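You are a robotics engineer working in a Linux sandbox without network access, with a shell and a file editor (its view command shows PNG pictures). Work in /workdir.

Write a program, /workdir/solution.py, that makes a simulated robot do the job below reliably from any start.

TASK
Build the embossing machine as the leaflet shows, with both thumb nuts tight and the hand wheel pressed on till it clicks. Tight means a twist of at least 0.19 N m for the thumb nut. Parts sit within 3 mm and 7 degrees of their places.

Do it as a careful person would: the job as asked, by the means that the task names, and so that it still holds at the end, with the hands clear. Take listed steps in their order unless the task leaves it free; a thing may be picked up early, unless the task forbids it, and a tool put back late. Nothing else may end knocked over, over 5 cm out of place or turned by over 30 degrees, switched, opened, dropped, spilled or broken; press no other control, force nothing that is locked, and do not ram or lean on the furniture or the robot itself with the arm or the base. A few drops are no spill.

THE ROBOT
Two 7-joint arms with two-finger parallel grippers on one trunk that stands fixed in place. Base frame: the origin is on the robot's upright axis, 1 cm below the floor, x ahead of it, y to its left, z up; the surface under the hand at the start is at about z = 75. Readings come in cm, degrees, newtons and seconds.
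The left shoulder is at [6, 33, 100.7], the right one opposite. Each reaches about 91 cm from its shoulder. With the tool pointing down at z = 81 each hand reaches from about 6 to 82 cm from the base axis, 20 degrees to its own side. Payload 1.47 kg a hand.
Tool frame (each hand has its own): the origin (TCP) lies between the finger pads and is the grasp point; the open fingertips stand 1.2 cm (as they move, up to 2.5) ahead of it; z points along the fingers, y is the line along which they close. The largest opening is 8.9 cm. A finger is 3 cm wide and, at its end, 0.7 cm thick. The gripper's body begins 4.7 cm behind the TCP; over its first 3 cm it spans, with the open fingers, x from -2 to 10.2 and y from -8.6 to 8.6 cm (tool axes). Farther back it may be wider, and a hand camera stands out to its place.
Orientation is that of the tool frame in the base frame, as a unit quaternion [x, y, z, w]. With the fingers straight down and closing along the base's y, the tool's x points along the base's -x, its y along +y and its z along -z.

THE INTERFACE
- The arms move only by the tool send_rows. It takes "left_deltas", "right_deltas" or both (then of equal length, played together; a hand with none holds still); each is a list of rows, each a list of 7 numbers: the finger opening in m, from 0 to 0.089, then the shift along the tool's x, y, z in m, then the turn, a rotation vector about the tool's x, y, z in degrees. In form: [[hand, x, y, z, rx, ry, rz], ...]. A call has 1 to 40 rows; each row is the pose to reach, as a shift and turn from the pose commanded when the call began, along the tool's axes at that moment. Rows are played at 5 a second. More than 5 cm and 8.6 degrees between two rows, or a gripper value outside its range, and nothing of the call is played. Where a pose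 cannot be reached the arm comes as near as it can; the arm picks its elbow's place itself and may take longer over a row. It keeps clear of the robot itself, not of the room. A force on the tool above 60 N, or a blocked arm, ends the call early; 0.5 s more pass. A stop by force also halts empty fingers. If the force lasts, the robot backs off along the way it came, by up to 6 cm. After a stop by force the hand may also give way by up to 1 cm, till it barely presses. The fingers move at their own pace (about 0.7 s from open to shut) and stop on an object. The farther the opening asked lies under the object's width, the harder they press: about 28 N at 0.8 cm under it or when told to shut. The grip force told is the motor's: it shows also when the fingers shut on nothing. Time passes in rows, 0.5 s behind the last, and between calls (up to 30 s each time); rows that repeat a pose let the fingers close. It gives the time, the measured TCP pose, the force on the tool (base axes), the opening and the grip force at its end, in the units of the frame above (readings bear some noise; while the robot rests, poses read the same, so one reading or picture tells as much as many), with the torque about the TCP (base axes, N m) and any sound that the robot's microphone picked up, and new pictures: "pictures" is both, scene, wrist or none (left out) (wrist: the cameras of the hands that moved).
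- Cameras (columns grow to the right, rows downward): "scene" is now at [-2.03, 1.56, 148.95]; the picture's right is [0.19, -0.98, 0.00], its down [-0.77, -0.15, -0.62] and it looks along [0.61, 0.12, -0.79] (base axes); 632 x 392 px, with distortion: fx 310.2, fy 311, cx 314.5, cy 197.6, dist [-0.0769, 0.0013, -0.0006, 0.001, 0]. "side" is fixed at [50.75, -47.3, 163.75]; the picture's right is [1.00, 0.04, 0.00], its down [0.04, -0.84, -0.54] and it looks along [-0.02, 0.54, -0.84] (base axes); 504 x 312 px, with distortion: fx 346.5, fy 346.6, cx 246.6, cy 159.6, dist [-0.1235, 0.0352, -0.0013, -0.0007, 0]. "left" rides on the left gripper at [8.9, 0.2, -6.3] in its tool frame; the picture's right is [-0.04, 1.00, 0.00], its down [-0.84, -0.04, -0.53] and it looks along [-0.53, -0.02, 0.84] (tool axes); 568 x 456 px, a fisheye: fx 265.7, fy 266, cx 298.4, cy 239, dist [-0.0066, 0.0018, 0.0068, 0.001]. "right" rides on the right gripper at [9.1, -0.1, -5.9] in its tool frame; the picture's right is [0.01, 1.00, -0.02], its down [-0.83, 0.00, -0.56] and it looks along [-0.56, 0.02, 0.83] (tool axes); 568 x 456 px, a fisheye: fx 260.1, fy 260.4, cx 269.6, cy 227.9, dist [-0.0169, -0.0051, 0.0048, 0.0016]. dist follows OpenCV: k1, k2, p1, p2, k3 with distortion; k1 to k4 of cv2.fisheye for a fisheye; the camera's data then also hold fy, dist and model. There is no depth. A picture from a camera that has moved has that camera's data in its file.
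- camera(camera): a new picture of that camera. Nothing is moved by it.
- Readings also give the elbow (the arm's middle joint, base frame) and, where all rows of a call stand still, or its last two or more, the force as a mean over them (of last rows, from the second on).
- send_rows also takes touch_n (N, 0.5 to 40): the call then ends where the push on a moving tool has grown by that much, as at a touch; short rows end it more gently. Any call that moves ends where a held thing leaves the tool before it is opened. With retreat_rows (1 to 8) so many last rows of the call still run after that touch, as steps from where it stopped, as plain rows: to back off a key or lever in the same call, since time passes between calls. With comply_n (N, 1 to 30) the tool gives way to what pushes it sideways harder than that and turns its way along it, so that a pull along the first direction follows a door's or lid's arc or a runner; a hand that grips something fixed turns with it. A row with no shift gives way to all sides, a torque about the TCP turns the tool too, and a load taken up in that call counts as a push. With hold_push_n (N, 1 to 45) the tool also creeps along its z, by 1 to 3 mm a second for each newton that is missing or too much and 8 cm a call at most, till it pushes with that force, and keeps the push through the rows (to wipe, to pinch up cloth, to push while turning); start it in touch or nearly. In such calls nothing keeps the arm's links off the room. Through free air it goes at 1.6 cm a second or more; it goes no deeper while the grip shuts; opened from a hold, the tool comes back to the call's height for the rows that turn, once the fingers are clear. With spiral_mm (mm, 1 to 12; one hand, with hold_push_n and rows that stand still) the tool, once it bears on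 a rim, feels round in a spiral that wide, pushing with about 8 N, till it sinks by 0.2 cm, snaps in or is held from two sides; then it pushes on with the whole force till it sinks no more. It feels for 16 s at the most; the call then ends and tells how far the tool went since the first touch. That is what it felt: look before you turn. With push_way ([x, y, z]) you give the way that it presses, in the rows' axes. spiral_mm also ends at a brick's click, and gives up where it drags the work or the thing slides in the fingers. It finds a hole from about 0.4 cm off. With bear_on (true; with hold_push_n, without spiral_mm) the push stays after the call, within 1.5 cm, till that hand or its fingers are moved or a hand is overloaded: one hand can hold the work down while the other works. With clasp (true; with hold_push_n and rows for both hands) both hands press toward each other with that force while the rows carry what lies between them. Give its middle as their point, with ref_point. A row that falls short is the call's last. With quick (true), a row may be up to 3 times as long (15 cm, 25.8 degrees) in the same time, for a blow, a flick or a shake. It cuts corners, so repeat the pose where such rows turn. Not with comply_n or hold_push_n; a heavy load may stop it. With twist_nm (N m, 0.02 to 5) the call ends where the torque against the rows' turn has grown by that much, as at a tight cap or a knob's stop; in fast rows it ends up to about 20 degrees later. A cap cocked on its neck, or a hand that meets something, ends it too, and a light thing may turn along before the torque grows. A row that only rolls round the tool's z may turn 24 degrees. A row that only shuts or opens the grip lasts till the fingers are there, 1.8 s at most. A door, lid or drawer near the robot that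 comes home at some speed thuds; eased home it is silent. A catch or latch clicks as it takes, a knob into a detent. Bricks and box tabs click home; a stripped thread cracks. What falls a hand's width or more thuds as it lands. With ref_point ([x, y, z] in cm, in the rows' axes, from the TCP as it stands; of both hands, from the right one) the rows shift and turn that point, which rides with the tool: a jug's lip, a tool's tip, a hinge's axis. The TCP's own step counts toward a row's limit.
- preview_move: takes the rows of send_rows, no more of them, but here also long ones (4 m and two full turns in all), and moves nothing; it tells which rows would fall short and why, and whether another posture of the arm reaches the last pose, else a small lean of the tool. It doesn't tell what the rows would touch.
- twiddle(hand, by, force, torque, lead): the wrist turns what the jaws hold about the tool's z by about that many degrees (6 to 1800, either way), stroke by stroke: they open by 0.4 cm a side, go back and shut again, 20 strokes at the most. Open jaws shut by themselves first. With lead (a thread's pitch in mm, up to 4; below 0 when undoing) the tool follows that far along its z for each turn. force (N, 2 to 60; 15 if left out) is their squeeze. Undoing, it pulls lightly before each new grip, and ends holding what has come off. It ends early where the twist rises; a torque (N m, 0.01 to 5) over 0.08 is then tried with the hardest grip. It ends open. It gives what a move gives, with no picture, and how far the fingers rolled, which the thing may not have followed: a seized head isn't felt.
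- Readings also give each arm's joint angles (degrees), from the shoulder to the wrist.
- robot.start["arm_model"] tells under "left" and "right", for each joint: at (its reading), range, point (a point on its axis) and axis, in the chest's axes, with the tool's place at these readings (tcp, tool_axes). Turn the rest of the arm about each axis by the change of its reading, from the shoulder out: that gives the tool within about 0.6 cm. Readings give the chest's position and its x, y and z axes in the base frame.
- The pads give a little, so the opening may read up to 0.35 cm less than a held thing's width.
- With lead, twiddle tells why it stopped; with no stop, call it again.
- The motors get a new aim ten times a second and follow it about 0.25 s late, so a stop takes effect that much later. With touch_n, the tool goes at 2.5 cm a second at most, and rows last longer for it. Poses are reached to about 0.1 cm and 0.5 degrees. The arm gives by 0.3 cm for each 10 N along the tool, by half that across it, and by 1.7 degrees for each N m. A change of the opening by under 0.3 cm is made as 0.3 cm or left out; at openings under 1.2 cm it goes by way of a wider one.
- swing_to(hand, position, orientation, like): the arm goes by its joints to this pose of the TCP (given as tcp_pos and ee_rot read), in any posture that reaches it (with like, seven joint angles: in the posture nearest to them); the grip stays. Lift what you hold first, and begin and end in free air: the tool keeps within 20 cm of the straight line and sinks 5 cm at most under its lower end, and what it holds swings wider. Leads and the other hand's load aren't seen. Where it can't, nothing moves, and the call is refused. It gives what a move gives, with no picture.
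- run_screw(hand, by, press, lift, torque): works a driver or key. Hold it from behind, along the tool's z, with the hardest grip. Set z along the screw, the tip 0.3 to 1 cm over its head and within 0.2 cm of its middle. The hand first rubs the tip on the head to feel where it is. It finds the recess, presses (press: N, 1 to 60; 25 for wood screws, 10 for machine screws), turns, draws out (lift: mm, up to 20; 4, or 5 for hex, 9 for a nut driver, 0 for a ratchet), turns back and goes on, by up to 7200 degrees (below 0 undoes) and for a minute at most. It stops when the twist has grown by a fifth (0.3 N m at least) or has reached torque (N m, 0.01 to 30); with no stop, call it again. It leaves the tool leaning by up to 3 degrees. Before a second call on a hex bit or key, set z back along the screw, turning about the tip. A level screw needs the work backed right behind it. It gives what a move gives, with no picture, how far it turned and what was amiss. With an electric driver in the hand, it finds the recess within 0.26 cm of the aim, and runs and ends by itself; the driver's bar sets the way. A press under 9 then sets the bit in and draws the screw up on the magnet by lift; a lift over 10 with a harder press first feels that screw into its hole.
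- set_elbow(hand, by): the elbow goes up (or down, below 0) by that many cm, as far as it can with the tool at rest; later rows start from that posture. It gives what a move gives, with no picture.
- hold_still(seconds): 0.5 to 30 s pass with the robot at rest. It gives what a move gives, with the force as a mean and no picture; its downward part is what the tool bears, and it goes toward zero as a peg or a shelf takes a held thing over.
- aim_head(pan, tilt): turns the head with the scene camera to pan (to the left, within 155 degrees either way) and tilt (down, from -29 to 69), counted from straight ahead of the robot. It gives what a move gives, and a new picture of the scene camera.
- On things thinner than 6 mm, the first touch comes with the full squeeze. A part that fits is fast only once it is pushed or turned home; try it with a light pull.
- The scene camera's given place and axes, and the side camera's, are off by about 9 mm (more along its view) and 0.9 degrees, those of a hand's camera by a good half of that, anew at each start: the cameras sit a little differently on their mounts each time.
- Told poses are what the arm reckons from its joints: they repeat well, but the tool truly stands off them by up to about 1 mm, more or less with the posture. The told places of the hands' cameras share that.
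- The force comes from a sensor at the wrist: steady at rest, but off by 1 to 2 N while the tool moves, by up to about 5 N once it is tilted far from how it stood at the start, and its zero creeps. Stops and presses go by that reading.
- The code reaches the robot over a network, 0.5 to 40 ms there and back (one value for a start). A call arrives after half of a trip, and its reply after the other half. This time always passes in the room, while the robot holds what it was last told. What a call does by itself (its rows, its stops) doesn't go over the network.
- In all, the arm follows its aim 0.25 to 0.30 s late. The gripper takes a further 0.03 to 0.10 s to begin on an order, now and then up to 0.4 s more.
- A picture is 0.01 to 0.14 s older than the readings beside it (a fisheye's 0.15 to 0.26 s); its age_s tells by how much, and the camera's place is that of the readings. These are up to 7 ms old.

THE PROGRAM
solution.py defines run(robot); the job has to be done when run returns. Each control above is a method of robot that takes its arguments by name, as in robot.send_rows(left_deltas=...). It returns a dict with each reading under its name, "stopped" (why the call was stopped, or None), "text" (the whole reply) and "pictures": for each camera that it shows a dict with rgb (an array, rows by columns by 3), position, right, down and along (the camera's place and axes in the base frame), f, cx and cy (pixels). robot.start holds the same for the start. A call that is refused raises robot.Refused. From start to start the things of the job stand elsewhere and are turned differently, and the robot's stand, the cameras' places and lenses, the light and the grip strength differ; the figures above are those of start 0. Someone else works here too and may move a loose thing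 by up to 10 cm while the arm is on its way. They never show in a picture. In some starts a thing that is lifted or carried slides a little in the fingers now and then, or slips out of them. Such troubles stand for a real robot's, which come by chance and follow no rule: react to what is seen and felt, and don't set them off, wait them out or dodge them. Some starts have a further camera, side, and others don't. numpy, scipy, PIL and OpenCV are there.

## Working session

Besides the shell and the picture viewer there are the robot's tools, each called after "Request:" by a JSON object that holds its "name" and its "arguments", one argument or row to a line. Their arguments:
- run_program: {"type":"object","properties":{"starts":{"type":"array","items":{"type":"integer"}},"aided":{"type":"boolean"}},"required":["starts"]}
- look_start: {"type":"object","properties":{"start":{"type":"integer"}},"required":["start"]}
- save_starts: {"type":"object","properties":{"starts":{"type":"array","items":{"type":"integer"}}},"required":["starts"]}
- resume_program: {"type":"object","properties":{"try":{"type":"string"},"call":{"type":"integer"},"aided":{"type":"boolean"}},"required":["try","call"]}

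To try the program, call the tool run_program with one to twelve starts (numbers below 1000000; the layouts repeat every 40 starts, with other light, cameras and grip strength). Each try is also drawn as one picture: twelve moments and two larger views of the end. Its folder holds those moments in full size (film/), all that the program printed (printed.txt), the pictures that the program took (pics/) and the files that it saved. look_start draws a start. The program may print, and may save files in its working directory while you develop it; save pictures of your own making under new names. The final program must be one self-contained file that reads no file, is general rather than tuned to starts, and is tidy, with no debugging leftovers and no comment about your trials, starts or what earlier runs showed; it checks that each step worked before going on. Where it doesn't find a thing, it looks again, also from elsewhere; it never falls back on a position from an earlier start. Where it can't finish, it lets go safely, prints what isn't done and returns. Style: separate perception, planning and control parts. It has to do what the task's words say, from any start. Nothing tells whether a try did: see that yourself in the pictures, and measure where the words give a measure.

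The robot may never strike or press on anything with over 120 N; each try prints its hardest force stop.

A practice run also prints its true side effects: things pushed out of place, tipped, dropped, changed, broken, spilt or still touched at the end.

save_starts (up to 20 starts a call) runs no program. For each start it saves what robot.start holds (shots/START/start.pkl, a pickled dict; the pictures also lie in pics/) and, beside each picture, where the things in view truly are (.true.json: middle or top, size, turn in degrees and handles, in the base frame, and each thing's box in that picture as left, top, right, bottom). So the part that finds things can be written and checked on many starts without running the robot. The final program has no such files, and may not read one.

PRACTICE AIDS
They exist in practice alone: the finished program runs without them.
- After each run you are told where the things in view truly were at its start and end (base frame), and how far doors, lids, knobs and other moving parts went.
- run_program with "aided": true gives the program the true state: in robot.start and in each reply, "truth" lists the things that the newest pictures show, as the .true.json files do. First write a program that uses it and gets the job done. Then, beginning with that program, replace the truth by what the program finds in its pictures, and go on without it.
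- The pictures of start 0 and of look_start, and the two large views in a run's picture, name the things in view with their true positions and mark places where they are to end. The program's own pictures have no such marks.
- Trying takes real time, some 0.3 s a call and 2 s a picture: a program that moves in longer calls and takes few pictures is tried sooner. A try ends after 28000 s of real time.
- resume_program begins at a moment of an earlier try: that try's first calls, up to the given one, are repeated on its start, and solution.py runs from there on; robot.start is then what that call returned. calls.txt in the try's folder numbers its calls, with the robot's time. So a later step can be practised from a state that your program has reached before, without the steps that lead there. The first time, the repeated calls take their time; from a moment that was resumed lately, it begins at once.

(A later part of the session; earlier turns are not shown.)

```bash
cd /workdir && cat src/a_geometry.py src/b_shapes.py
```

```text
"""Builds the embossing machine from its kit, in the order of the leaflet.

Lengths are in cm, angles in degrees, poses are 4 x 4 matrices in the base frame.
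The machine's own axes: x along the rollers from the gears to the hand wheel, y along the feed, z up.
"""
import copy
import itertools
from collections import namedtuple
from functools import lru_cache

import cv2
import numpy as np
from scipy import ndimage
from scipy.spatial import ConvexHull, KDTree
from scipy.spatial.transform import Rotation

# =====================================================================================================
# Geometry: poses, solids and the shapes of the kit
# =====================================================================================================

inv = np.linalg.inv
norm = np.linalg.norm


def shift(x=0.0, y=0.0, z=0.0):
    pose = np.eye(4)
    pose[:3, 3] = x, y, z
    return pose


def turn(axis, degrees):
    i, j = {"x": (1, 2), "y": (2, 0), "z": (0, 1)}[axis]
    c, s = np.cos(np.radians(degrees)), np.sin(np.radians(degrees))
    pose = np.eye(4)
    pose[i, i], pose[i, j], pose[j, i], pose[j, j] = c, -s, s, c
    return pose


def from_step(step):
    """The pose of a shift and a rotation vector."""
    pose = shift(*step[:3])
    pose[:3, :3] = cv2.Rodrigues(np.radians(np.asarray(step[3:6], float)))[0]
    return pose


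def to_step(pose):
    return np.r_[pose[:3, 3], Rotation.from_matrix(pose[:3, :3]).as_rotvec(degrees=True)]


def gap(a, b):
    """Distance and angle between two poses."""
    step = to_step(inv(a) @ b)
    return norm(step[:3]), norm(step[3:])


def between(a, b, share):
    return a @ from_step(share * to_step(inv(a) @ b))


def carry(pose, points):
    return np.asarray(points, float) @ pose[:3, :3].T + pose[:3, 3]


def heading(pose):
    return np.degrees(np.arctan2(pose[1, 0], pose[0, 0]))


def tilt(pose):
    """The angle of the pose's z from the vertical, up or down."""
    return np.degrees(np.arccos(min(abs(pose[2, 2]), 1.0)))


def wrap(degrees, period=360.0):
    return (degrees + period / 2) % period - period / 2


def unit(vectors):
    return vectors / (norm(vectors, axis=-1, keepdims=True) + 1e-12)


def box(xs, ys, zs):
    return np.array(list(itertools.product(xs, ys, zs)), float)


def lathe(axis, profile, centre=(0.0, 0.0), sides=24):
    """Corners of a convex solid of revolution; the profile lists (place along the axis, radius)."""
    angles = 2 * np.pi * np.arange(sides) / sides
    rings = np.array([(h, centre[0] + r * np.cos(a), centre[1] + r * np.sin(a)) for h, r in profile for a in angles])
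    return rings if axis == "x" else rings[:, [1, 2, 0]]


class Shape:
    """A union of convex solids, with points along its edges for matching against pictures."""

    def __init__(self, solids, spacing, holes=()):
        self.solids, self.holes = solids, holes
        self.corners = np.vstack(solids)
        self.low, self.high = self.corners.min(0), self.corners.max(0)
        self.middle, self.radius = (self.low + self.high) / 2, norm(self.high - self.low) / 2
        hulls = [ConvexHull(corners) for corners in solids]
        faces = [np.unique(hull.equations.round(6), axis=0) for hull in hulls]
        self.faces = np.vstack(faces).astype(np.float32)
        self.first_face = np.cumsum([0] + [len(f) for f in faces[:-1]])
        edges = np.vstack([self._edge_points(hull, spacing) for hull in hulls])
        edges = np.vstack([edges[self._is_crease(edges)]] + [self._rim_points(*hole) for hole in holes])
        self.points, self.tangents, self.side_a, self.side_b = edges.transpose(1, 0, 2)
        self.sharp = (self.side_a * self.side_b).sum(1) < np.cos(np.radians(40))
        self.watched = np.ones(len(self.points), bool)
        surface = np.vstack([self.corners, self.points])
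        self.probes = surface[np.unique(np.floor(surface / 0.45), axis=0, return_index=True)[1]]

    @staticmethod
    def _edge_points(hull, spacing):
        rows = []
        for face, (corners, neighbours) in enumerate(zip(hull.simplices, hull.neighbors)):
            for k, other in enumerate(neighbours):
                side_a, side_b = hull.equations[face, :3], hull.equations[other, :3]
                if other > face and side_a @ side_b < 0.9999:
                    a, b = hull.points[np.delete(corners, k)]
                    count = max(1, round(norm(b - a) / spacing))
                    rows += [(a + (b - a) * (i + 0.5) / count, unit(b - a), side_a, side_b) for i in range(count)]
        return np.array(rows)

    def _is_crease(self, edges):
        """False for edges that are buried, or that are only the seam of two solids in a flat face."""
        points, tangents, side = edges[:, 0], edges[:, 1], edges[:, 2]
        across = np.cross(tangents, side)
        filled = sum(self.distance(points + 0.02 * (np.cos(a) * side + np.sin(a) * across)) < 1e-4
                     for a in np.radians([-95, -85, 0, 85, 95, 180]))
        return (filled < 3) | (filled == 4) | (filled == 5)

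    @staticmethod
    def _rim_points(centre, radius):
        up = np.array([0.0, 0.0, 1.0])
        spokes = [np.array([np.cos(a), np.sin(a), 0.0]) for a in np.arange(16) * np.pi / 8]
        return np.array([(centre + radius * spoke, np.cross(up, spoke), up, up - spoke) for spoke in spokes]) \
            / np.array([1, 1, 1, np.sqrt(2)])[:, None]

    def distance(self, points):
        """How far points lie outside the shape at least; below zero inside."""
        heights = points.astype(np.float32) @ self.faces[:, :3].T + self.faces[:, 3]
        return np.maximum.reduceat(heights, self.first_face, axis=1).min(1)

    def blocks(self, points, eye):
        """Whether the shape lies between each point and the eye."""
        near = points.astype(np.float32) @ self.faces[:, :3].T + self.faces[:, 3]
        far = self.faces[:, :3] @ eye.astype(np.float32) + self.faces[:, 3]
        with np.errstate(divide="ignore", invalid="ignore"):
            crossing = near / (near - far)
        enter = np.maximum.reduceat(np.where(near > 0, np.where(far > 0, 2, crossing), 0), self.first_face, axis=1)
        leave = np.minimum.reduceat(np.where((near <= 0) & (far > 0), crossing, 1), self.first_face, axis=1)
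        return (enter < leave).any(1)

    def edges_seen(self, eye):
        """Indices of the edge points that show from the eye."""
        toward = eye - self.points
        front_a, front_b = (toward * self.side_a).sum(1) > 0, (toward * self.side_b).sum(1) > 0
        index = np.flatnonzero(self.watched & np.where(self.sharp, front_a | front_b, front_a ^ front_b))
        lifted = self.points[index] + 0.03 * unit(toward[index]) + 0.003 * (self.side_a + self.side_b)[index]
        return index[~self.blocks(lifted, eye)]


class Body:
    """A shape at a place in the room."""

    def __init__(self, kind, pose, scale=1.0, shape=None):
        self.kind, self.pose, self.scale = kind, pose, scale
        self.shape = shape or kit_shape(kind)

    def at(self, pose):
        return Body(self.kind, pose, self.scale, self.shape)

    @property
    def placement(self):
        return self.pose @ np.diag([self.scale] * 3 + [1.0])

    @property
    def middle(self):
        return carry(self.placement, self.shape.middle)

    @property
    def radius(self):
        return self.scale * self.shape.radius

    @property
    def probes(self):
        return carry(self.placement, self.shape.probes)

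    def distance(self, points):
        return self.scale * self.shape.distance(carry(inv(self.placement), points))

    def blocks(self, points, eye):
        back = inv(self.placement)
        return self.shape.blocks(carry(back, points), carry(back, eye))


def set_on(body, spot, axes):
    """The pose with these axes in which the body stands over the spot and touches its level."""
    turned = body.at(axes)
    return shift(*spot - np.r_[turned.middle[:2], carry(turned.placement, body.shape.corners)[:, 2].min()]) @ axes


# The kit's measures at scale 1. The scale itself is measured in the pictures.
DECK, UPRIGHT_IN, UPRIGHT_OUT, SLOT_FOOT, UPRIGHT_TOP, STUD_TOP = 1.62, 5.0, 5.8, 3.95, 10.0, 11.8
STUD, HANDLE = np.array([5.4, 1.7]), np.array([2.73, 0.62])
POCKET_Y = 5.4
NUT_FLAT = 45
BOARD = 0.6
JOURNAL, BLOCK_HEIGHT, BRIDGE_PLATE, NUT_HEIGHT, NUT_WIDTH = 1.0, 1.95, 0.55, 1.5, 2.5
LONG_SHAFT_END, SHORT_SHAFT_END, HUB_END = 8.2, 6.75, -2.25
BLOCK_SEAT, FLANGE_FACE, GEAR_FACE = 5.125, -0.175, 6.62
ROLLER_BOARD_KINDS = ("long roller", "short roller", "bridge")
COLOURS = {"frame": "purple", "wheel": "purple", "block": "brass", "nut": "dark", "roller board": "dark",
           "fittings board": "dark", "bridge": "white", "platform": "white"}
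# Eight points that look dark, then eight that look lighter.
DARK_MARKS = {"nut": lathe("z", ((NUT_HEIGHT, 0.1), (NUT_HEIGHT, 0.75)), sides=8),
              **dict.fromkeys(("long roller", "short roller"), lathe("x", ((-6.27, 1.1), (6.3, 0.25)), sides=8))}
# The ways in which a part can lie on level ground, the upright one first.
RESTS = {"block": [np.eye(4), turn("y", -90), turn("y", 90), turn("y", 25.6) @ turn("x", 90)],
         "nut": [np.eye(4), turn("x", 90)],
         "platform": [np.eye(4), turn("x", 90), turn("y", 90), turn("x", 180)],
         "bridge": [np.eye(4), turn("x", 139)],
         "wheel": [np.eye(4), turn("y", -39), turn("y", -90)],
         **dict.fromkeys(("long roller", "short roller"), [np.eye(4)])}


def frame_solids():
    solids = [box((-7.15, 7.15), (-8.66, 8.66), (0.0, DECK))]
    prong = ((0.55, SLOT_FOOT), (2.6, SLOT_FOOT), (2.6, UPRIGHT_TOP), (0.75, UPRIGHT_TOP), (0.55, UPRIGHT_TOP - 0.42))
    for a in (-1, 1):
        upright, rim = (a * UPRIGHT_IN, a * UPRIGHT_OUT), (DECK, DECK + 0.55)
        solids.append(box(upright, (-2.6, 2.6), (DECK, SLOT_FOOT)))
        solids.append(lathe("z", ((UPRIGHT_TOP, 0.3), (STUD_TOP - 0.2, 0.3), (STUD_TOP, 0.12)), a * STUD, 12))
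        for b in (-1, 1):
            solids.append(np.array([(x, b * y, z) for x in upright for y, z in prong]))
            solids.append(box((b * 4.08, b * 4.38), a * POCKET_Y + np.array([-2.58, 2.58]), rim))
            solids.append(box((-4.38, 4.38), a * POCKET_Y + b * np.array([2.58, 2.88]), rim))
    return solids


def roller_solids(shaft_end):
    pieces = ((-4.39, 4.39, 1.3, 32), (-6.75, shaft_end, 0.5, 16), (-GEAR_FACE, -5.92, 1.5, 20), (6.04, 6.62, 0.7, 20))
    return [lathe("x", ((a, radius), (b, radius)), sides=sides) for a, b, radius, sides in pieces]


def wheel_solids():
    return [lathe("x", ((HUB_END, 1.0), (-0.5, 1.0))),
            lathe("x", ((-0.5, 2.4), (-0.3, 2.6), (0.5, 2.6), (0.7, 2.4)), sides=36),
            lathe("x", ((0.7, 0.47), (2.23, 0.47)), (0.0, -1.82), 12)]


def roller_board_solids():
    cradles = [box((x - 0.4, x + 0.4), (y + side * 1.2, y + side * 1.8), (BOARD, 2.2))
               for x in (-3.4, 3.4) for y in (-7.55, -0.9) for side in (-1, 1)]
    rails = [box((x - 0.4, x + 0.4), (4.1, 9.1), (BOARD, 1.4)) for x in (-3.0, 3.0)]
    return [box((-9.0, 9.0), (-11.0, 11.0), (0.05, BOARD))] + cradles + rails


def fittings_board_solids():
    pegs = [lathe("z", ((BOARD, 0.24), (1.4, 0.24)), (x, -4.0), 12) for x in (2.5, 7.5)]
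    return [box((-10.5, 10.5), (-11.0, 11.0), (0.05, BOARD)), box((-8.6, -7.85), (-4.5, -2.5), (BOARD, 5.2))] + pegs


@lru_cache(None)
def kit_shape(kind):
    if kind == "bridge":
        solids = [box((-6.6, 6.6), (-2.7, 2.7), (0, BRIDGE_PLATE)), box(*zip(-HANDLE, HANDLE), (BRIDGE_PLATE, 2.38))]
        return Shape(solids, 0.25, [(np.r_[a * STUD, BRIDGE_PLATE], 0.35) for a in (-1, 1)])
    if kind == "nut":
        solid = carry(turn("z", NUT_FLAT / 2), lathe("z", ((0, 1.35), (NUT_HEIGHT, 1.35)), sides=360 // NUT_FLAT))
        return Shape([solid], 0.15, [(np.r_[0, 0, NUT_HEIGHT], 0.33)])
    if kind == "shaft end":
        shape = Shape([lathe("x", ((SHORT_SHAFT_END, 0.5), (LONG_SHAFT_END, 0.5)), sides=16)], 0.1)
        shape.sharp[:] = False
        shape.watched = shape.points[:, 0] > SHORT_SHAFT_END + 0.3
        return shape
    solids, spacing = {
        "frame": (frame_solids(), 0.3),
        "long roller": (roller_solids(LONG_SHAFT_END), 0.25),
        "short roller": (roller_solids(SHORT_SHAFT_END), 0.25),
        "block": ([box((-0.675, -0.18), (-0.89, 0.89), (0.05, 1.9)), box((-0.18, 0.675), (-0.48, 0.48), (0.05, 1.9))], 0.1),
        "platform": ([box((-3.99, 3.99), (-2.48, 2.48), (3.62, 3.97))]
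                     + [box((a * 3.49, a * 3.99), (-2.48, 2.48), (0.05, 3.62)) for a in (-1, 1)], 0.25),
        "wheel": (wheel_solids(), 0.25),
        "roller board": (roller_board_solids(), 0.5),
        "fittings board": (fittings_board_solids(), 0.5),
        "leaflet": ([np.vstack([box((-21, 21), (-9.65, -9.0), (0,)), box((-21, 21), (3.6, 4.2), (26.4,))])], 1.0),
    }[kind]
    return Shape(solids, spacing)


def symmetries(kind, scale):
    """The turns after which a part looks the same."""
    if kind == "block":
        return [np.eye(4), shift(z=BLOCK_HEIGHT * scale) @ turn("x", 180)]
    if kind == "nut":
        return [over @ turn("z", yaw) for over in (np.eye(4), shift(z=NUT_HEIGHT * scale) @ turn("x", 180))
                for yaw in range(0, 360, NUT_FLAT)]
    if kind.endswith("roller"):
        return [turn("x", roll) for roll in range(-30, 31, 15)]
    return [np.eye(4)] if kind == "wheel" else [np.eye(4), turn("z", 180)]


def laid_flat(part, level):
    """The part as it comes to lie on that level, on the face that is nearest to being down."""
    ups = np.array([part.pose[:3, :3] @ (rest @ same)[2, :3] for rest in RESTS[part.kind] for same in symmetries(part.kind, 1.0)])
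    up = ups[ups[:, 2].argmax()]
    righting = unit(np.cross(up, (0, 0, 1))) * np.degrees(np.arccos(min(up[2], 1.0)))
    return part.at(set_on(part, np.r_[part.middle[:2], level], from_step(np.r_[0, 0, 0, righting]) @ part.pose))


def finger_tip(opening):
    """How far the fingertips stand ahead of the TCP; they swing on links 5.5 cm long."""
    return np.sqrt(5.5 ** 2 - (opening / 2 - 0.9) ** 2) - 3.0


@lru_cache(None)
def pads_shape(opening):
    """The outline of the fingers' ends."""
    tip, solids = finger_tip(opening), []
    for side in (-1, 1):
        inner, outer, rib = side * (opening / 2 + np.array([0.02, 0.7, 1.35]))
        solids.append(np.vstack([box((-1.45, 1.45), (inner,), (tip - 3.9, tip - 0.07)),
                                 box((-1.62, 1.62), (outer,), (tip - 3.9, tip - 0.18))]))
        solids.append(box((-0.87, 0.87), ((inner + outer) / 2, rib), (tip - 3.9, tip - 1.15)))
    shape = Shape(solids, 0.12)
    shape.sharp[:] = False
    shape.watched = shape.points[:, 2] > tip - 3.2
    return shape


@lru_cache(None)
def hand_shape(opening, with_camera=True):
    """Fingers, links, housing, wrist, camera and bracket, in the tool's axes."""
    tip = finger_tip(opening)
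    solids = [np.vstack([box((-2.2, 2.2), (-5.0, 5.0), (-4.7,)), box((-3.7, 3.7), (-4.4, 4.4), (-15.0,))]),
              lathe("z", ((-15.0, 4.5), (-30.0, 5.5)), sides=8)]
    if with_camera:
        solids.append(box((7.5, 11.0), (-1.7, 1.7), (-9.2, -4.5)))
        solids.append(np.vstack([box((8.6,), (-0.8, 0.8), (-9.2, -6.0)), box((2.0,), (-0.8, 0.8), (-12.9, -6.0))]))
    for side in (-1, 1):
        def outward(*offsets):
            return side * (opening / 2 + np.array(offsets))
        solids.append(box((-1.52, 1.52), outward(0.0, 0.75), (tip - 4.0, tip)))
        solids.append(box((-0.9, 0.9), outward(0.3, 1.38), (tip - 4.0, tip - 1.05)))
        solids.append(np.vstack([box((-1.55, 1.55), outward(0.45, 1.5), (tip - 3.8,)),
                                 box((-1.55, 1.55), (side * 1.4, side * 2.6), (-7.3,))]))
        solids.append(np.vstack([box((-0.8, 0.8), outward(0.6, 1.4), (tip - 3.8,)),
                                 box((-0.8, 0.8), outward(1.0, 4.6), (tip - 6.4, tip - 7.6))]))
    return Shape(solids, 0.5)
```

```bash
cd /workdir && cat src/c_vision.py
```

```text
# =====================================================================================================
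# Perception: pictures, and the matching of shapes against them
# =====================================================================================================

class View:
    """One picture, with its lens and its camera's place."""

    def __init__(self, picture, tool=None, opening=None, mount_error=None):
        self.rgb = np.asarray(picture["rgb"], np.float32)
        self.focal = np.array([picture["f"], picture.get("fy", picture["f"])])
        self.centre = np.array([picture["cx"], picture["cy"]])
        self.fisheye = picture.get("model") == "fisheye"
        self.lens = np.asarray(picture.get("dist", np.zeros(5)), float)
        self.told = shift(*picture["position"])
        axes = np.array([picture["right"], picture["down"], picture["along"]], float).T
        self.told[:3, :3] = Rotation.from_matrix(axes).as_matrix()
        self.tool = tool
        self.riders = [] if tool is None else [Body("hand", tool, shape=hand_shape(round(opening, 1), False))]
        self.pads = None if tool is None else Body("pads", tool, shape=pads_shape(round(opening, 2)))
        self.correct(np.eye(4) if mount_error is None else mount_error)
        self.smooth = cv2.GaussianBlur(self.rgb, (0, 0), 0.6)
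        self.usable = self._usable_pixels()
        self._edge_maps = {}

    def correct(self, mount_error):
        self.mount_error, self.pose = mount_error, self.told @ mount_error
        self.eye = self.pose[:3, 3]

    def _usable_pixels(self):
        """All but the margin, and the black corners of a fisheye's picture."""
        usable = np.zeros(self.rgb.shape[:2], bool)
        usable[4:-4, 4:-4] = True
        if self.fisheye:
            rows, columns = np.indices(usable.shape)
            radius = np.hypot(columns - self.centre[0], rows - self.centre[1])
            usable &= radius < np.percentile(radius[self.smooth.max(2) > 30], 99.8) - 6
        return usable

    def _bend(self, angle):
        k1, k2, k3, k4 = self.lens[:4].tolist()
        square = angle * angle
        return angle * (1 + square * (k1 + square * (k2 + square * (k3 + square * k4))))

    def pixels_of_local(self, local):
        if self.fisheye:
            aside = np.hypot(local[..., 0], local[..., 1]) + 1e-12
            flat = local[..., :2] * (self._bend(np.arctan2(aside, local[..., 2])) / aside)[..., None]
        else:
            x, y = np.moveaxis(local[..., :2] / np.maximum(local[..., 2:], 1e-3), -1, 0)
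            k1, k2, p1, p2, k3 = self.lens
            r2 = np.minimum(x * x + y * y, 3.0)
            radial = 1 + r2 * (k1 + r2 * (k2 + r2 * k3))
            flat = np.stack([x * radial + 2 * p1 * x * y + p2 * (r2 + 2 * x * x),
                             y * radial + 2 * p2 * x * y + p1 * (r2 + 2 * y * y)], -1)
        return flat * self.focal + self.centre

    def pixels(self, points):
        return self.pixels_of_local((points - self.eye) @ self.pose[:3, :3])

    def rays(self, pixels):
        flat = (np.asarray(pixels, float) - self.centre) / self.focal
        if self.fisheye:
            bent = norm(flat, axis=-1, keepdims=True) + 1e-12
            angle = bent
            for _ in range(8):
                angle = angle + bent - self._bend(angle)
            local = np.concatenate([flat * np.sin(angle) / bent, np.cos(angle)], -1)
        else:
            flat = cv2.undistortPoints(flat.reshape(-1, 1, 2), np.eye(3), self.lens).reshape(flat.shape)
            local = unit(np.concatenate([flat, np.ones_like(flat[..., :1])], -1))
        return local @ self.pose[:3, :3].T

    def cells(self, pixels):
        """Row and column indices of pixel places, held within the picture."""
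        rows, columns = self.usable.shape
        return (np.clip(pixels[..., 1] + 0.5, 0, rows - 1).astype(int),
                np.clip(pixels[..., 0] + 0.5, 0, columns - 1).astype(int))

    def colours(self, pixels):
        grid = pixels.astype(np.float32).reshape(len(pixels), -1, 2)
        return cv2.remap(self.smooth, grid, None, cv2.INTER_CUBIC).reshape(pixels.shape[:-1] + (3,))

    def tint(self, pixels, colour):
        """How strongly the pixels have that colour, on a logarithmic scale."""
        red, green, blue = np.log(self.smooth[self.cells(pixels)] + 10).T
        return {"purple": 3 * (0.65 * blue + 0.35 * red - green), "brass": (red + green) / 2 - blue,
                "white": np.minimum(2.5 * blue - 1.5 * red, 4 * green - 3 * blue), "dark": -np.maximum(green, blue)}[colour]

    def screens(self, others=(), but=None):
        """The others, with the hand that carries the camera, and its load."""
        return list(others) + [rider for rider in self.riders if rider.kind != but]

    def shows(self, points, screens=()):
        """Whether points lie in the picture, and behind none of the screens."""
        seen = self.usable[self.cells(self.pixels(points))]
        for screen in screens:
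            toward = unit(points - self.eye)
            passing = norm(np.cross(toward, screen.middle - self.eye), axis=1) < screen.radius
            index = np.flatnonzero(seen & passing)
            if len(index):
                seen[index] = ~screen.blocks(points[index] - 0.15 * toward[index], self.eye)
        return seen

    def outline(self, body, screens=()):
        """Indices, pixels and pixel normals of the body's edge points that this view shows."""
        placement = body.placement
        index = body.shape.edges_seen(carry(inv(placement), self.eye))
        screens = screens if body.kind == "pads" else self.screens(screens, body.kind)
        index = index[self.shows(carry(placement, body.shape.points[index]), screens)]
        pixels = self.pixels(carry(placement, body.shape.points[index]))
        ahead = self.pixels(carry(placement, body.shape.points[index] + 0.01 * body.shape.tangents[index]))
        return index, pixels, unit(ahead - pixels)[:, ::-1] * (1, -1)

    def edge_maps(self, spread):
        """Edge strength, up to 100, for eight directions, spread over so many pixels; a crossing edge counts against."""
        if spread not in self._edge_maps:
            soft = cv2.GaussianBlur(self.rgb, (0, 0), 1.0)
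            dx, dy = (cv2.Sobel(soft, cv2.CV_32F, a, 1 - a, scale=0.125) for a in (1, 0))
            double = np.stack([(dx * dx - dy * dy).sum(2), 2 * (dx * dy).sum(2)], -1)
            energy = norm(double, axis=2)
            floor = (1.2 + 0.025 * soft.mean(2)) ** 2 + 0.7 * cv2.GaussianBlur(energy, (0, 0), 1.5)
            double *= (self.usable / (energy + floor))[..., None]
            maps = []
            for angle in np.arange(8) * np.pi / 4:
                strength = np.clip(1.5 * double @ np.float32([np.cos(angle), np.sin(angle)]), 0, 1) ** 2
                wide = cv2.dilate(cv2.blur(strength, (2, 2)), np.ones((2 * spread - 1,) * 2, np.uint8))
                maps.append(cv2.GaussianBlur(wide, (0, 0), 0.5 * spread))
            self._edge_maps[spread] = (100 * np.stack(maps) - 40 * np.roll(maps, 4, axis=0)).astype(np.int8)
        return self._edge_maps[spread]

    def nearest_edges(self, pixels, normals, reach):
        """For each pixel, how far along its normal a like-directed edge lies, and how clear that is (0 to 1)."""
        steps = np.arange(-reach - 1, reach + 1.01, 0.5)
        along = normals[:, ::-1] * (1, -1)
        patch = self.colours(pixels[:, None, None] + steps[:, None, None] * normals[:, None, None]
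                             + np.array([-1.5, 0, 1.5])[:, None] * along[:, None, None])
        profile = patch.mean(2)
        slope = norm(profile[:, 2:] - profile[:, :-2], axis=2)
        skew = norm(patch[:, 2:-2, 2] - patch[:, 2:-2, 0], axis=2) / 3
        before, peak, after = slope[:, :-2], slope[:, 1:-1], slope[:, 2:]
        floor = 1.5 + 0.02 * profile[:, 2:-2].mean(2)
        merit = np.sqrt(peak / floor) * np.exp(-0.9 * (steps[2:-2] / reach) ** 2)
        merit *= (peak >= before) & (peak > after) & (peak > floor) & (skew < 0.6 * peak)
        best = np.arange(len(pixels)), merit.argmax(1)
        fraction = 0.5 * (before - after)[best] / np.minimum((before - 2 * peak + after)[best], -1e-6)
        clearness = np.clip((peak / floor)[best] / 3, 0, 1) * (merit[best] > 0)
        return steps[2:-2][best[1]] + 0.5 * np.clip(fraction, -1, 1), clearness


def edge_equations(sightings, values, free, reach, screens):
    """For all edge points: how they move with the free parameters, how far off they lie, and how clear that is."""
    nudged = [sightings(values + 1e-3 * np.eye(len(values))[k]) for k in free]
    slopes, misses, weights = [np.zeros((0, len(free)))], [[]], [[]]
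    for n, (view, body) in enumerate(sightings(values)):
        index, pixels, normals = view.outline(body, screens)
        if len(index):
            miss, clearness = view.nearest_edges(pixels, normals, reach)
            moved = np.array([carry(other[n][1].placement, other[n][1].shape.points[index]) for other in nudged])
            slopes.append(((view.pixels(moved) - pixels) * normals).sum(2).T / 1e-3)
            misses.append(miss)
            weights.append(clearness)
    return np.vstack(slopes), np.concatenate(misses), np.concatenate(weights)


def fit_edges(sightings, spreads, reaches, screens=(), first_guess=0.0):
    """Finds the parameters under which modelled edges lie best on the edges in the pictures.

    sightings(parameters) lists (view, body). The parameters are expected within their spreads of zero.
    Returns them, with the share of the edge points that found their edge.
    """
    spreads = np.asarray(spreads, float)
    free = np.flatnonzero(spreads)
    values, support = np.zeros(len(spreads)) + first_guess, 0.0
    for reach in reaches:
        slopes, misses, weights = edge_equations(sightings, values, free, reach, screens)
        stiffness, change = 2 / spreads[free] ** 2, np.zeros(len(free))
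        for tolerance in np.maximum(0.6, reach * np.array([0.6, 0.4, 0.3, 0.2, 0.2])):
            trust = weights / (1 + ((misses - slopes @ change) / tolerance) ** 2) ** 2
            change = np.linalg.solve(slopes.T * trust @ slopes + np.diag(stiffness),
                                     slopes.T * trust @ misses - stiffness * values[free])
        values[free] += change
        support = weights[abs(misses - slopes @ change) < 1.0].sum() / max(len(misses), 20)
    return values, support


def refine(body, views, spreads, reaches=(5, 3, 2, 2), screens=(), axes=np.eye(3)):
    """The body moved onto its edges in the views, and the share of its edges found.

    The spreads tell how far it may shift along the axes and turn about them, round its middle.
    """
    pivot = shift(*body.middle)
    pivot[:3, :3] = axes
    local = inv(pivot) @ body.pose

    def moved(step):
        return body.at(pivot @ from_step(step) @ local)

    step, support = fit_edges(lambda step: list(itertools.product(views, [moved(step)])), spreads, reaches, screens)
    return moved(step), support


def contrast(body, views, screens=()):
    """How clearly, up to 1, the body's colour ends at its outline."""
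    if body.kind not in COLOURS:
        return 1.0
    steps = []
    for view in views:
        _, pixels, normals = view.outline(body, screens)
        if len(pixels):
            sides = [pixels + 2.2 * normals, pixels - 2.2 * normals]
            hits = [body.blocks(view.eye + 300 * view.rays(side), view.eye).astype(int) for side in sides]
            step = (hits[0] - hits[1]) * np.subtract(*(view.tint(side, COLOURS[body.kind]) for side in sides))
            steps += np.clip(step[hits[0] != hits[1]] / 0.25, -1, 1).tolist()
    return max(sum(steps), 0.0) / max(len(steps), 15)


def likeness(body, views, screens):
    """How clearly, up to 1, the body shows its colour, a nut its dark hole, and a roller its dark gear."""
    if body.kind in DARK_MARKS:
        points = carry(body.placement, DARK_MARKS[body.kind])
        facing = [view for view in views if body.kind != "nut" or unit(view.eye - body.middle) @ body.pose[:3, 2] > 0.4]
        tints = [view.tint(view.pixels(points), "dark") for view in facing if view.shows(points, view.screens()).all()]
        if facing:
            return np.mean([np.clip((tint[:8].mean() - np.sort(tint[8:])[-2]) / 0.2, 0, 1) for tint in tints] or [0.0])
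    return np.sqrt(contrast(body, views, screens))


def match_scores(sightings, shifts, pitch, screens=()):
    """How well the edges of bodies match their views, for shifts that lie a pitch apart in the bodies' axes."""
    scores, count = np.zeros(len(shifts)), 0
    for view, body in sightings:
        index, _, normals = view.outline(body, screens)
        if len(index) < 8:
            continue
        keep = np.unique(np.linspace(0, len(index) - 1, 70).astype(int))
        spread = int(np.clip(round(0.6 * pitch * view.focal[0] / norm(body.middle - view.eye)), 1, 6))
        directions = np.round(np.arctan2(normals[keep, 1], normals[keep, 0]) * 8 / np.pi).astype(int) % 8
        seen_from = inv(view.pose) @ body.pose
        local = carry(seen_from, body.scale * body.shape.points[index[keep]]).astype(np.float32)
        cells = view.cells(view.pixels_of_local(local + (shifts @ seen_from[:3, :3].T).astype(np.float32)[:, None]))
        scores += view.edge_maps(spread)[(directions, *cells)].sum(1) / 100
        count += len(keep)
    return scores / max(count, 30)


def sweep(bodies, views, shifts, pitch, screens=()):
    """Each of the bodies at the shift where it matches best, with its score, the best first."""
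    found = []
    for body in bodies:
        scores = match_scores([(view, body) for view in views], shifts @ body.pose[:3, :3], pitch, screens)
        found.append((body.at(shift(*shifts[scores.argmax()]) @ body.pose), scores.max()))
    return ranked(found)


def ranked(fits):
    return sorted(fits, key=lambda fit: -fit[1])


def best_few(fits, count=3):
    return [body for body, _ in ranked(fits)[:count]]


def grid(extent, pitch, heights=(0.0,)):
    line = pitch * np.arange(-round(extent / pitch), round(extent / pitch) + 1)
    return box(line, line, heights)
```

```bash
cd /workdir && cat src/d_finding.py
```

```text
MOUNT_SPREADS = [0.4, 0.4, 0.8, 0.25, 0.25, 0.25]
SHAKE_SPREADS = [0.02, 0.02, 0.02, 0.05, 0.05, 0.05]
LEVEL = [2, 2, 0, 0, 0, 10]
FREE = [1, 1, 1, 8, 8, 8]
FRAME_SEEN, PART_SEEN, BOARD_SEEN, LOAD_SEEN = 0.36, 0.33, 0.22, 0.2


def mount_from_pads(views):
    """A first estimate of how far a hand's camera sits off its told place, from where it shows the finger pads."""
    shifts = grid(1.5, 0.125, np.arange(-2.2, 2.3, 0.2))
    scores = match_scores([(view, view.pads) for view in views],
                          shifts @ (inv(views[0].tool) @ views[0].pose)[:3, :3].T, 0.18)
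    return views[0].mount_error @ shift(*-shifts[(scores - 0.02 * norm(shifts, axis=1)).argmax()])


def calibrate(frame, views_by_hand):
    """Fits the frame, its scale and the mounts of the hands' cameras together, and corrects the views."""
    listed = [(hand, view) for hand, views in enumerate(views_by_hand) for view in views]

    def split(values):
        steps = [from_step(step) for step in values[1:].reshape(-1, 6)]
        return Body("frame", frame.pose @ steps[0], frame.scale + values[0]), steps[1:], steps[-len(listed):]

    def sightings(values):
        body, mounts, shakes = split(values)
        pairs = []
        for (hand, view), shake in zip(listed, shakes):
            lens, told = view.pose @ inv(mounts[hand]), inv(view.told)
            pairs += [(view, body.at(lens @ shake @ told @ body.pose)), (view, view.pads.at(lens @ told @ view.tool))]
        return pairs

    spreads = [0.1, 2, 2, 2, 0, 0, 9] + MOUNT_SPREADS * len(views_by_hand) + SHAKE_SPREADS * len(listed)
    guess = np.concatenate([np.zeros(7), *(to_step(views[0].mount_error) for views in views_by_hand), np.zeros(6 * len(listed))])
    values, support = fit_edges(sightings, spreads, (12, 9, 6, 4, 3, 2, 2), first_guess=guess)
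    frame, mounts, _ = split(values)
    for hand, view in listed:
        view.correct(mounts[hand])
    return frame, support


def colour_spots(views, colour, size, centre, extent, count, screens=()):
    """The places on the level of the centre where a patch of that colour and size stands out most."""
    places = centre + grid(extent, size / 5)
    side = round(np.sqrt(len(places)))
    total, seen_by = np.zeros((side, side)), np.zeros((side, side))
    for view in views:
        shown = view.shows(places, view.screens(screens)).reshape(side, side).astype(float)
        tint = view.tint(view.pixels(places), colour).reshape(side, side)
        tint = shown * (tint - (np.median(tint[shown > 0]) if shown.any() else 0))
        inner, outer = (ndimage.gaussian_filter(tint, sigma) / (ndimage.gaussian_filter(shown, sigma) + 1e-3)
                        for sigma in (1.3, 4.0))
        total += shown * (inner - 0.6 * outer)
        seen_by += shown
    value = total / (seen_by + 0.3)
    peaks = np.flatnonzero((value == ndimage.maximum_filter(value, 7)) & (value > 0.05))
    return places[peaks[np.argsort(-value.ravel()[peaks])[:count]]]


def spun(kind, place, scale, yaws, rest=np.eye(4)):
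    return [Body(kind, shift(*place) @ turn("z", yaw) @ rest, scale) for yaw in yaws]


def merit_of(body, support, views, screens):
    """How surely, up to 1, the views show the body there: by its edges, its colour, and how much of it is in sight."""
    shares = sorted(len(view.outline(body, screens)[0]) / max(len(body.shape.edges_seen(carry(inv(body.placement), view.eye))), 1)
                    for view in views)
    in_sight = min(1.0, np.mean(shares[-2:]) / 0.75)
    return support * in_sight * likeness(body, views, screens)


def best_fit(bodies, views, spreads, reaches=(5, 3, 2, 2), screens=()):
    """The best of some guesses after each was moved onto its edges, and how well it matches (up to 1)."""
    fits = [refine(body, views, spreads, reaches, screens) for body in bodies]
    return max(((body, merit_of(body, support, views, screens)) for body, support in fits),
               key=lambda fit: fit[1], default=(None, 0.0))


def find_frame_roughly(view, level):
    """The frame as the scene camera shows it, and how well it matches."""
    guesses = []
    for spot in colour_spots([view], "purple", 14, np.array([65, 0, level + DECK]), 45, 3):
        guesses += best_few(sweep(spun("frame", spot - (0, 0, DECK), 1.0, range(-180, 0, 10)), [view], grid(5, 0.5), 0.7))
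    return best_fit(guesses, [view], LEVEL)


def align_scene(view, frame):
    """Shifts the scene camera so that it shows the frame where the hands' cameras found it."""
    shown = best_fit(best_few(sweep([frame], [view], grid(4, 0.4), 0.5)), [view], [2, 2, 0, 0, 0, 1])[0]
    view.correct(inv(view.told) @ shift(*(frame.middle - shown.middle)) @ view.pose)


def find_boards(view, frame):
    """The two dark boards on which the kit is laid out, and how well the poorer one matches."""
    fits = {"roller board": [], "fittings board": []}
    for spot in colour_spots([view], "dark", 16, frame.pose[:3, 3], 42, 6):
        for kind, found in fits.items():
            guesses = sweep(spun(kind, spot, frame.scale, range(-180, 0, 6)), [view], grid(7, 0.5), 0.7, [frame])
            found.append(best_fit(best_few(guesses), [view], LEVEL, screens=[frame]))
    pairs = [(a, b) for a, b in itertools.product(*fits.values()) if gap(a[0].pose, b[0].pose)[0] > 17]
    a, b = max(pairs, key=lambda pair: pair[0][1] + pair[1][1], default=[(None, 0.0)] * 2)
    return [a[0], b[0]], min(a[1], b[1])


def find_leaflet(views, frame):
    """The leaflet, which stands behind the kit, and how well it matches."""
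    guesses = spun("leaflet", frame.pose[:3, 3] + (30, 0, 0), 1.0, range(-135, -44, 3))
    return best_fit(best_few(sweep(guesses, views, grid(24, 0.8), 1.4), 6), views, LEVEL, (9, 5, 3, 2), [frame])


def find_table_edge(view, things):
    """A point on the table's front edge, and the direction into the table."""
    corners = np.vstack([carry(thing.placement, thing.shape.solids[0]) for thing in things])
    middle, best = np.r_[corners[:, :2].mean(0), corners[:, 2].min()], (0, None, None)
    for yaw in range(-16, 17):
        inward, along = turn("z", yaw)[:3, :2].T
        depths = ((corners - middle) @ inward).min() + np.arange(1.0, -22, -0.25)
        points = middle + depths[:, None, None] * inward + np.arange(-40, 40, 2.0)[:, None] * along
        colours = np.log(np.maximum(view.colours(view.pixels(points)), 0) + 10)
        steps = np.percentile(norm(colours[4:] - colours[:-4], axis=2), 35, axis=1)
        first = np.argmax(steps > 0.5 * steps.max())
        first += steps[first:first + 5].argmax()
        if steps[first] > best[0]:
            best = steps[first], middle + depths[first + 2] * inward, inward
    return best[1:]


def refit_board(board, views, screens):
    """A board fitted anew from close by, and how well it matches."""
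    guesses = spun(board.kind, board.pose[:3, 3], board.scale, heading(board.pose) + np.arange(0, 360, 90))
    guesses = best_few(sweep(guesses, views, grid(3, 0.3), 0.5, screens), 4)
    return best_fit(guesses, views, LEVEL, (8, 5, 3, 2), screens)


# How parts are looked for: the size and height of the patch of colour that they show (none, where their colour
# tells too little), how far they may lie from its middle, the pitch of the search, the step and the period of
# their yaw when upright, and the heights over the ground at which rails, cradles or a peg may carry them.
SEARCHES = {
    "platform": ((5.5, 3.7), 3.0, 0.35, 9, 180, (0,)),
    "bridge": ((7.0, 1.3), 5.4, 0.45, 6, 180, (0.1, 0.8, 1.5)),
    "wheel": ((4.0, 3.9), 2.1, 0.3, 12, 360, (0, 0.65)),
    "block": ((1.7, 1.1), 0.9, 0.15, 18, 360, (0,)),
    "nut": (None, 2.4, 0.2, 15, NUT_FLAT, (0,)),
    "short roller": (None, 3.0, 0.5, 8, 360, (0, 0.6)),
}


def search_kind(kind):
    """Both rollers are looked for by what they have in common."""
    return "short roller" if kind == "long roller" else kind


def settle(guesses, views, world):
    """The best fit of a resting part. It is taken to lie askew only where that matches clearly better."""
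    reaches, screens = (6, 4, 3, 2, 2) if guesses[0].radius > 3 else (3, 2, 2), world.things()
    if guesses[0].kind.endswith("roller"):
        guesses = guesses[:3] + [guess.at(guess.pose @ turn("z", 180)) for guess in guesses[:2]]
    lying = [laid_flat(guess, world.ground(guess.middle[None])[0]) for guess in guesses]
    levelled = [flat if np.less(gap(flat.pose, guess.pose), (0.35, 8)).all() else guess for flat, guess in zip(lying, guesses)]
    level, askew = best_fit(levelled, views, LEVEL, reaches, screens), best_fit(guesses, views, FREE, reaches, screens)
    return askew if askew[1] > level[1] + (0.03 if levelled == guesses else 0.12) else level


def overlap(a, b):
    """Whether two bodies claim the same room."""
    return a.kind == b.kind and norm(a.middle - b.middle) < 0.5 * a.radius or (b.distance(a.probes) < -0.1).mean() > 0.15


def find_parts(kind, rests, count, views, centre, extent, world):
    """The best matches of a part round a place on the table, apart from the others, with their merits."""
    patch, stray, pitch, step, period, heights = SEARCHES[kind]
    part, others, centre = Body(kind, np.eye(4), world.scale), world.things(), np.r_[centre[:2], world.table]
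    if patch:
        above = (0, 0, BOARD + patch[1])
        spots = colour_spots(views, COLOURS[kind], patch[0], centre + above, extent, 2 * count + 3, others) - above
    else:
        spots = centre + grid(max(extent - stray, 0), 2 * stray)
    candidates = []
    for spot in spots:
        fits = []
        for tipped, rest in enumerate(rests):
            shifts = grid(stray, pitch, part.scale * np.array((0,) if tipped else heights))
            shifts[:, 2] += world.ground(spot + shifts) - world.table
            guesses = [part.at(set_on(part, spot, turn("z", yaw) @ rest)) for yaw in range(0, 360 if tipped else period, step)]
            fits += sweep(guesses, views, shifts, 1.3 * pitch, others if stray < 1 else ())[:3]
        candidates.append((best_few(fits, 4), ranked(fits)[0][1]))
    found = []
    for body, merit in ranked(settle(guesses, views, world) for guesses in best_few(candidates, 2 * count + 3)):
        rivals = [world.frame, world.leaflet] + world.fitted + world.loose + [other for other, _ in found]
        if world.inside_edge(body.middle) > 0 and not any(overlap(body, other) for other in rivals):
            found.append((body, merit))
    return found[:count]


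def refit_part(part, views, world):
    """A part that was seen before, fitted anew near its place, and how well it matches."""
    pitch, yaws = (0.15, range(-18, 19, 9)) if part.radius < 3 else (0.25, (-5, 0, 5))
    turned = [part.at(shift(*part.middle) @ turn("z", yaw) @ shift(*-part.middle) @ part.pose) for yaw in yaws]
    return settle([part] + best_few(sweep(turned, views, grid(5 * pitch, pitch), 1.3 * pitch, world.things())), views, world)


def refit_frame(world, views, pose):
    """The frame fitted anew near a pose, and the share of its edges found."""
    frame, spreads = world.frame.at(pose), [1, 1, 0.02, 0, 0, 5]
    screens = [part.at(pose @ part.pose) for part in world.built.values()] + world.loose
    turned = [frame.at(pose @ turn("z", yaw)) for yaw in np.linspace(-6, 6, 9)]
    fits = [refine(guess, views, spreads, (4, 3, 2, 2), screens)
            for guess in [frame] + best_few(sweep(turned, views, grid(0.9, 0.1), 0.13, screens), 2)]
    fits.append(refine(frame, views, spreads, (8, 5, 3, 2, 2), screens))
    return max(fits, key=lambda fit: fit[1] - 0.1 * gap(fit[0].pose, pose)[0])


def find_moved_frame(world, views):
    """The frame wherever it has been pushed, and the share of its edges found."""
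    machine = world.machine
    guesses = [machine.at(machine.pose @ turn("z", yaw)) for yaw in range(-60, 61, 4)]
    poses = [refine(guess, views, LEVEL, (14, 10, 7, 5, 3))[0].pose for guess in best_few(sweep(guesses, views, grid(12, 0.4), 0.5), 6)]
    return ranked(refit_frame(world, views, pose) for pose in poses + [machine.pose])[0]


def refit_load(load, views, screens):
    """A held part, in the tool's axes, as the views show it, and the share of its edges found.

    It is taken to have slid along the pads, or swivelled between them, only where that matches clearly better.
    """
    def slid(pose, step):
        return shift(z=1.5) @ from_step(step) @ shift(z=-1.5) @ pose

    def fit(guess, slide, swivel, reaches, doubt):
        step, support = fit_edges(lambda step: [(view, load.at(view.tool @ slid(guess, step))) for view in views],
                                  [slide, 0.02, slide, 0.1, swivel, 0.1], reaches, screens)
        seen = load.at(slid(guess, step))
        unsure = small and norm(seen.middle - load.middle) < 0.2 and gap(seen.pose, load.pose)[1] < 3
        return (load if unsure else seen, support), support - doubt * (1.0 if small else 0.3)

    small, tool = load.radius < 3, views[0].tool
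    fits = [fit(load.pose, 0.02, 0.1, (3, 2, 2), 0.0), fit(load.pose, 0.12, 0.1, (9, 6, 4, 2, 2), 0.05),
            fit(load.pose, 0.2, 6, (12, 9, 6, 4, 3, 2, 2), 0.15)]
    if ranked(fits)[0][1] < 0.4:
        swivelled = [load.at(tool @ slid(load.pose, (0, 0, 0, 0, angle, 0))) for angle in range(-70, 71, 5)]
        shifts = grid(1.5, 0.1)[:, [0, 2, 1]] @ tool[:3, :3].T
        fits += [fit(inv(tool) @ guess.pose, 0.1, 4, (4, 3, 2, 2), 0.15) for guess in best_few(sweep(swivelled, views, shifts, 0.13, screens))]
    return best_few(fits)[0]


def find_seated(part, way_in, views, screens):
    """A part as the views show it in its seat or short of it, and how surely (up to 1) it is there."""
    spins = [part.at(part.pose @ turn("z", yaw)) for yaw in (range(0, NUT_FLAT, 9) if part.kind == "nut" else (0,))]
    short = best_few(sweep(spins, views, np.linspace(0, 1, 15)[:, None] * way_in, 0.2, screens))[0]
    fits = []
    for guess, doubt in ((part, 0.0), (short, 0.1)):
        seen, support = refine(guess, views, [0.2, 0.2, 0.2, 3, 3, 5], screens=screens)
        merit = support * (1.0 if part.kind == "wheel" else np.sqrt(contrast(seen, views, screens)))
        fits.append(((seen, merit), merit - doubt))
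    return best_few(fits)[0]


def shaft_end_merit(roller, views, screens):
    """How clearly a roller shows the longer shaft that takes the hand wheel."""
    return refine(Body("shaft end", roller.pose, roller.scale), views, [0.01, 0.01, 0, 0, 0, 0], (2,), screens)[1]


class World:
    """What is known of the table and of the things on it."""

    def __init__(self, frame, leaflet):
        self.frame, self.leaflet = frame, leaflet
        self.table = frame.pose[2, 3]
        self.boards, self.edge = [], None
        self.loose, self.built = [], {}

    @property
    def scale(self):
        return self.frame.scale

    @property
    def fitted(self):
        return [part.at(self.frame.pose @ part.pose) for part in self.built.values()]

    @property
    def machine(self):
        """The frame and the parts in it as one body."""
        solids = [carry(part.placement, solid) / self.scale for part in self.built.values() for solid in part.shape.solids]
        return Body("machine", self.frame.pose, self.scale, Shape(self.frame.shape.solids + solids, 0.4))

    def things(self, but=None):
        return [thing for thing in [self.frame, self.leaflet] + self.fitted + self.boards + self.loose if thing is not but]

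    def ground(self, places):
        """The height of the table, board, deck or bridge under each place."""
        slabs = [(board, BOARD) for board in self.boards] + [(self.frame, DECK)]
        slabs += [(part, BRIDGE_PLATE) for part in self.fitted if part.kind == "bridge"]
        heights = np.full(len(places), self.table)
        for slab, thickness in slabs:
            top = slab.pose[2, 3] + self.scale * thickness
            heights[slab.distance(places * (1, 1, 0) + (0, 0, top - 0.2)) < 0] = top
        return heights

    def inside_edge(self, points):
        """How far points lie behind the table's front edge."""
        return (points - self.edge[0]) @ self.edge[1]
```

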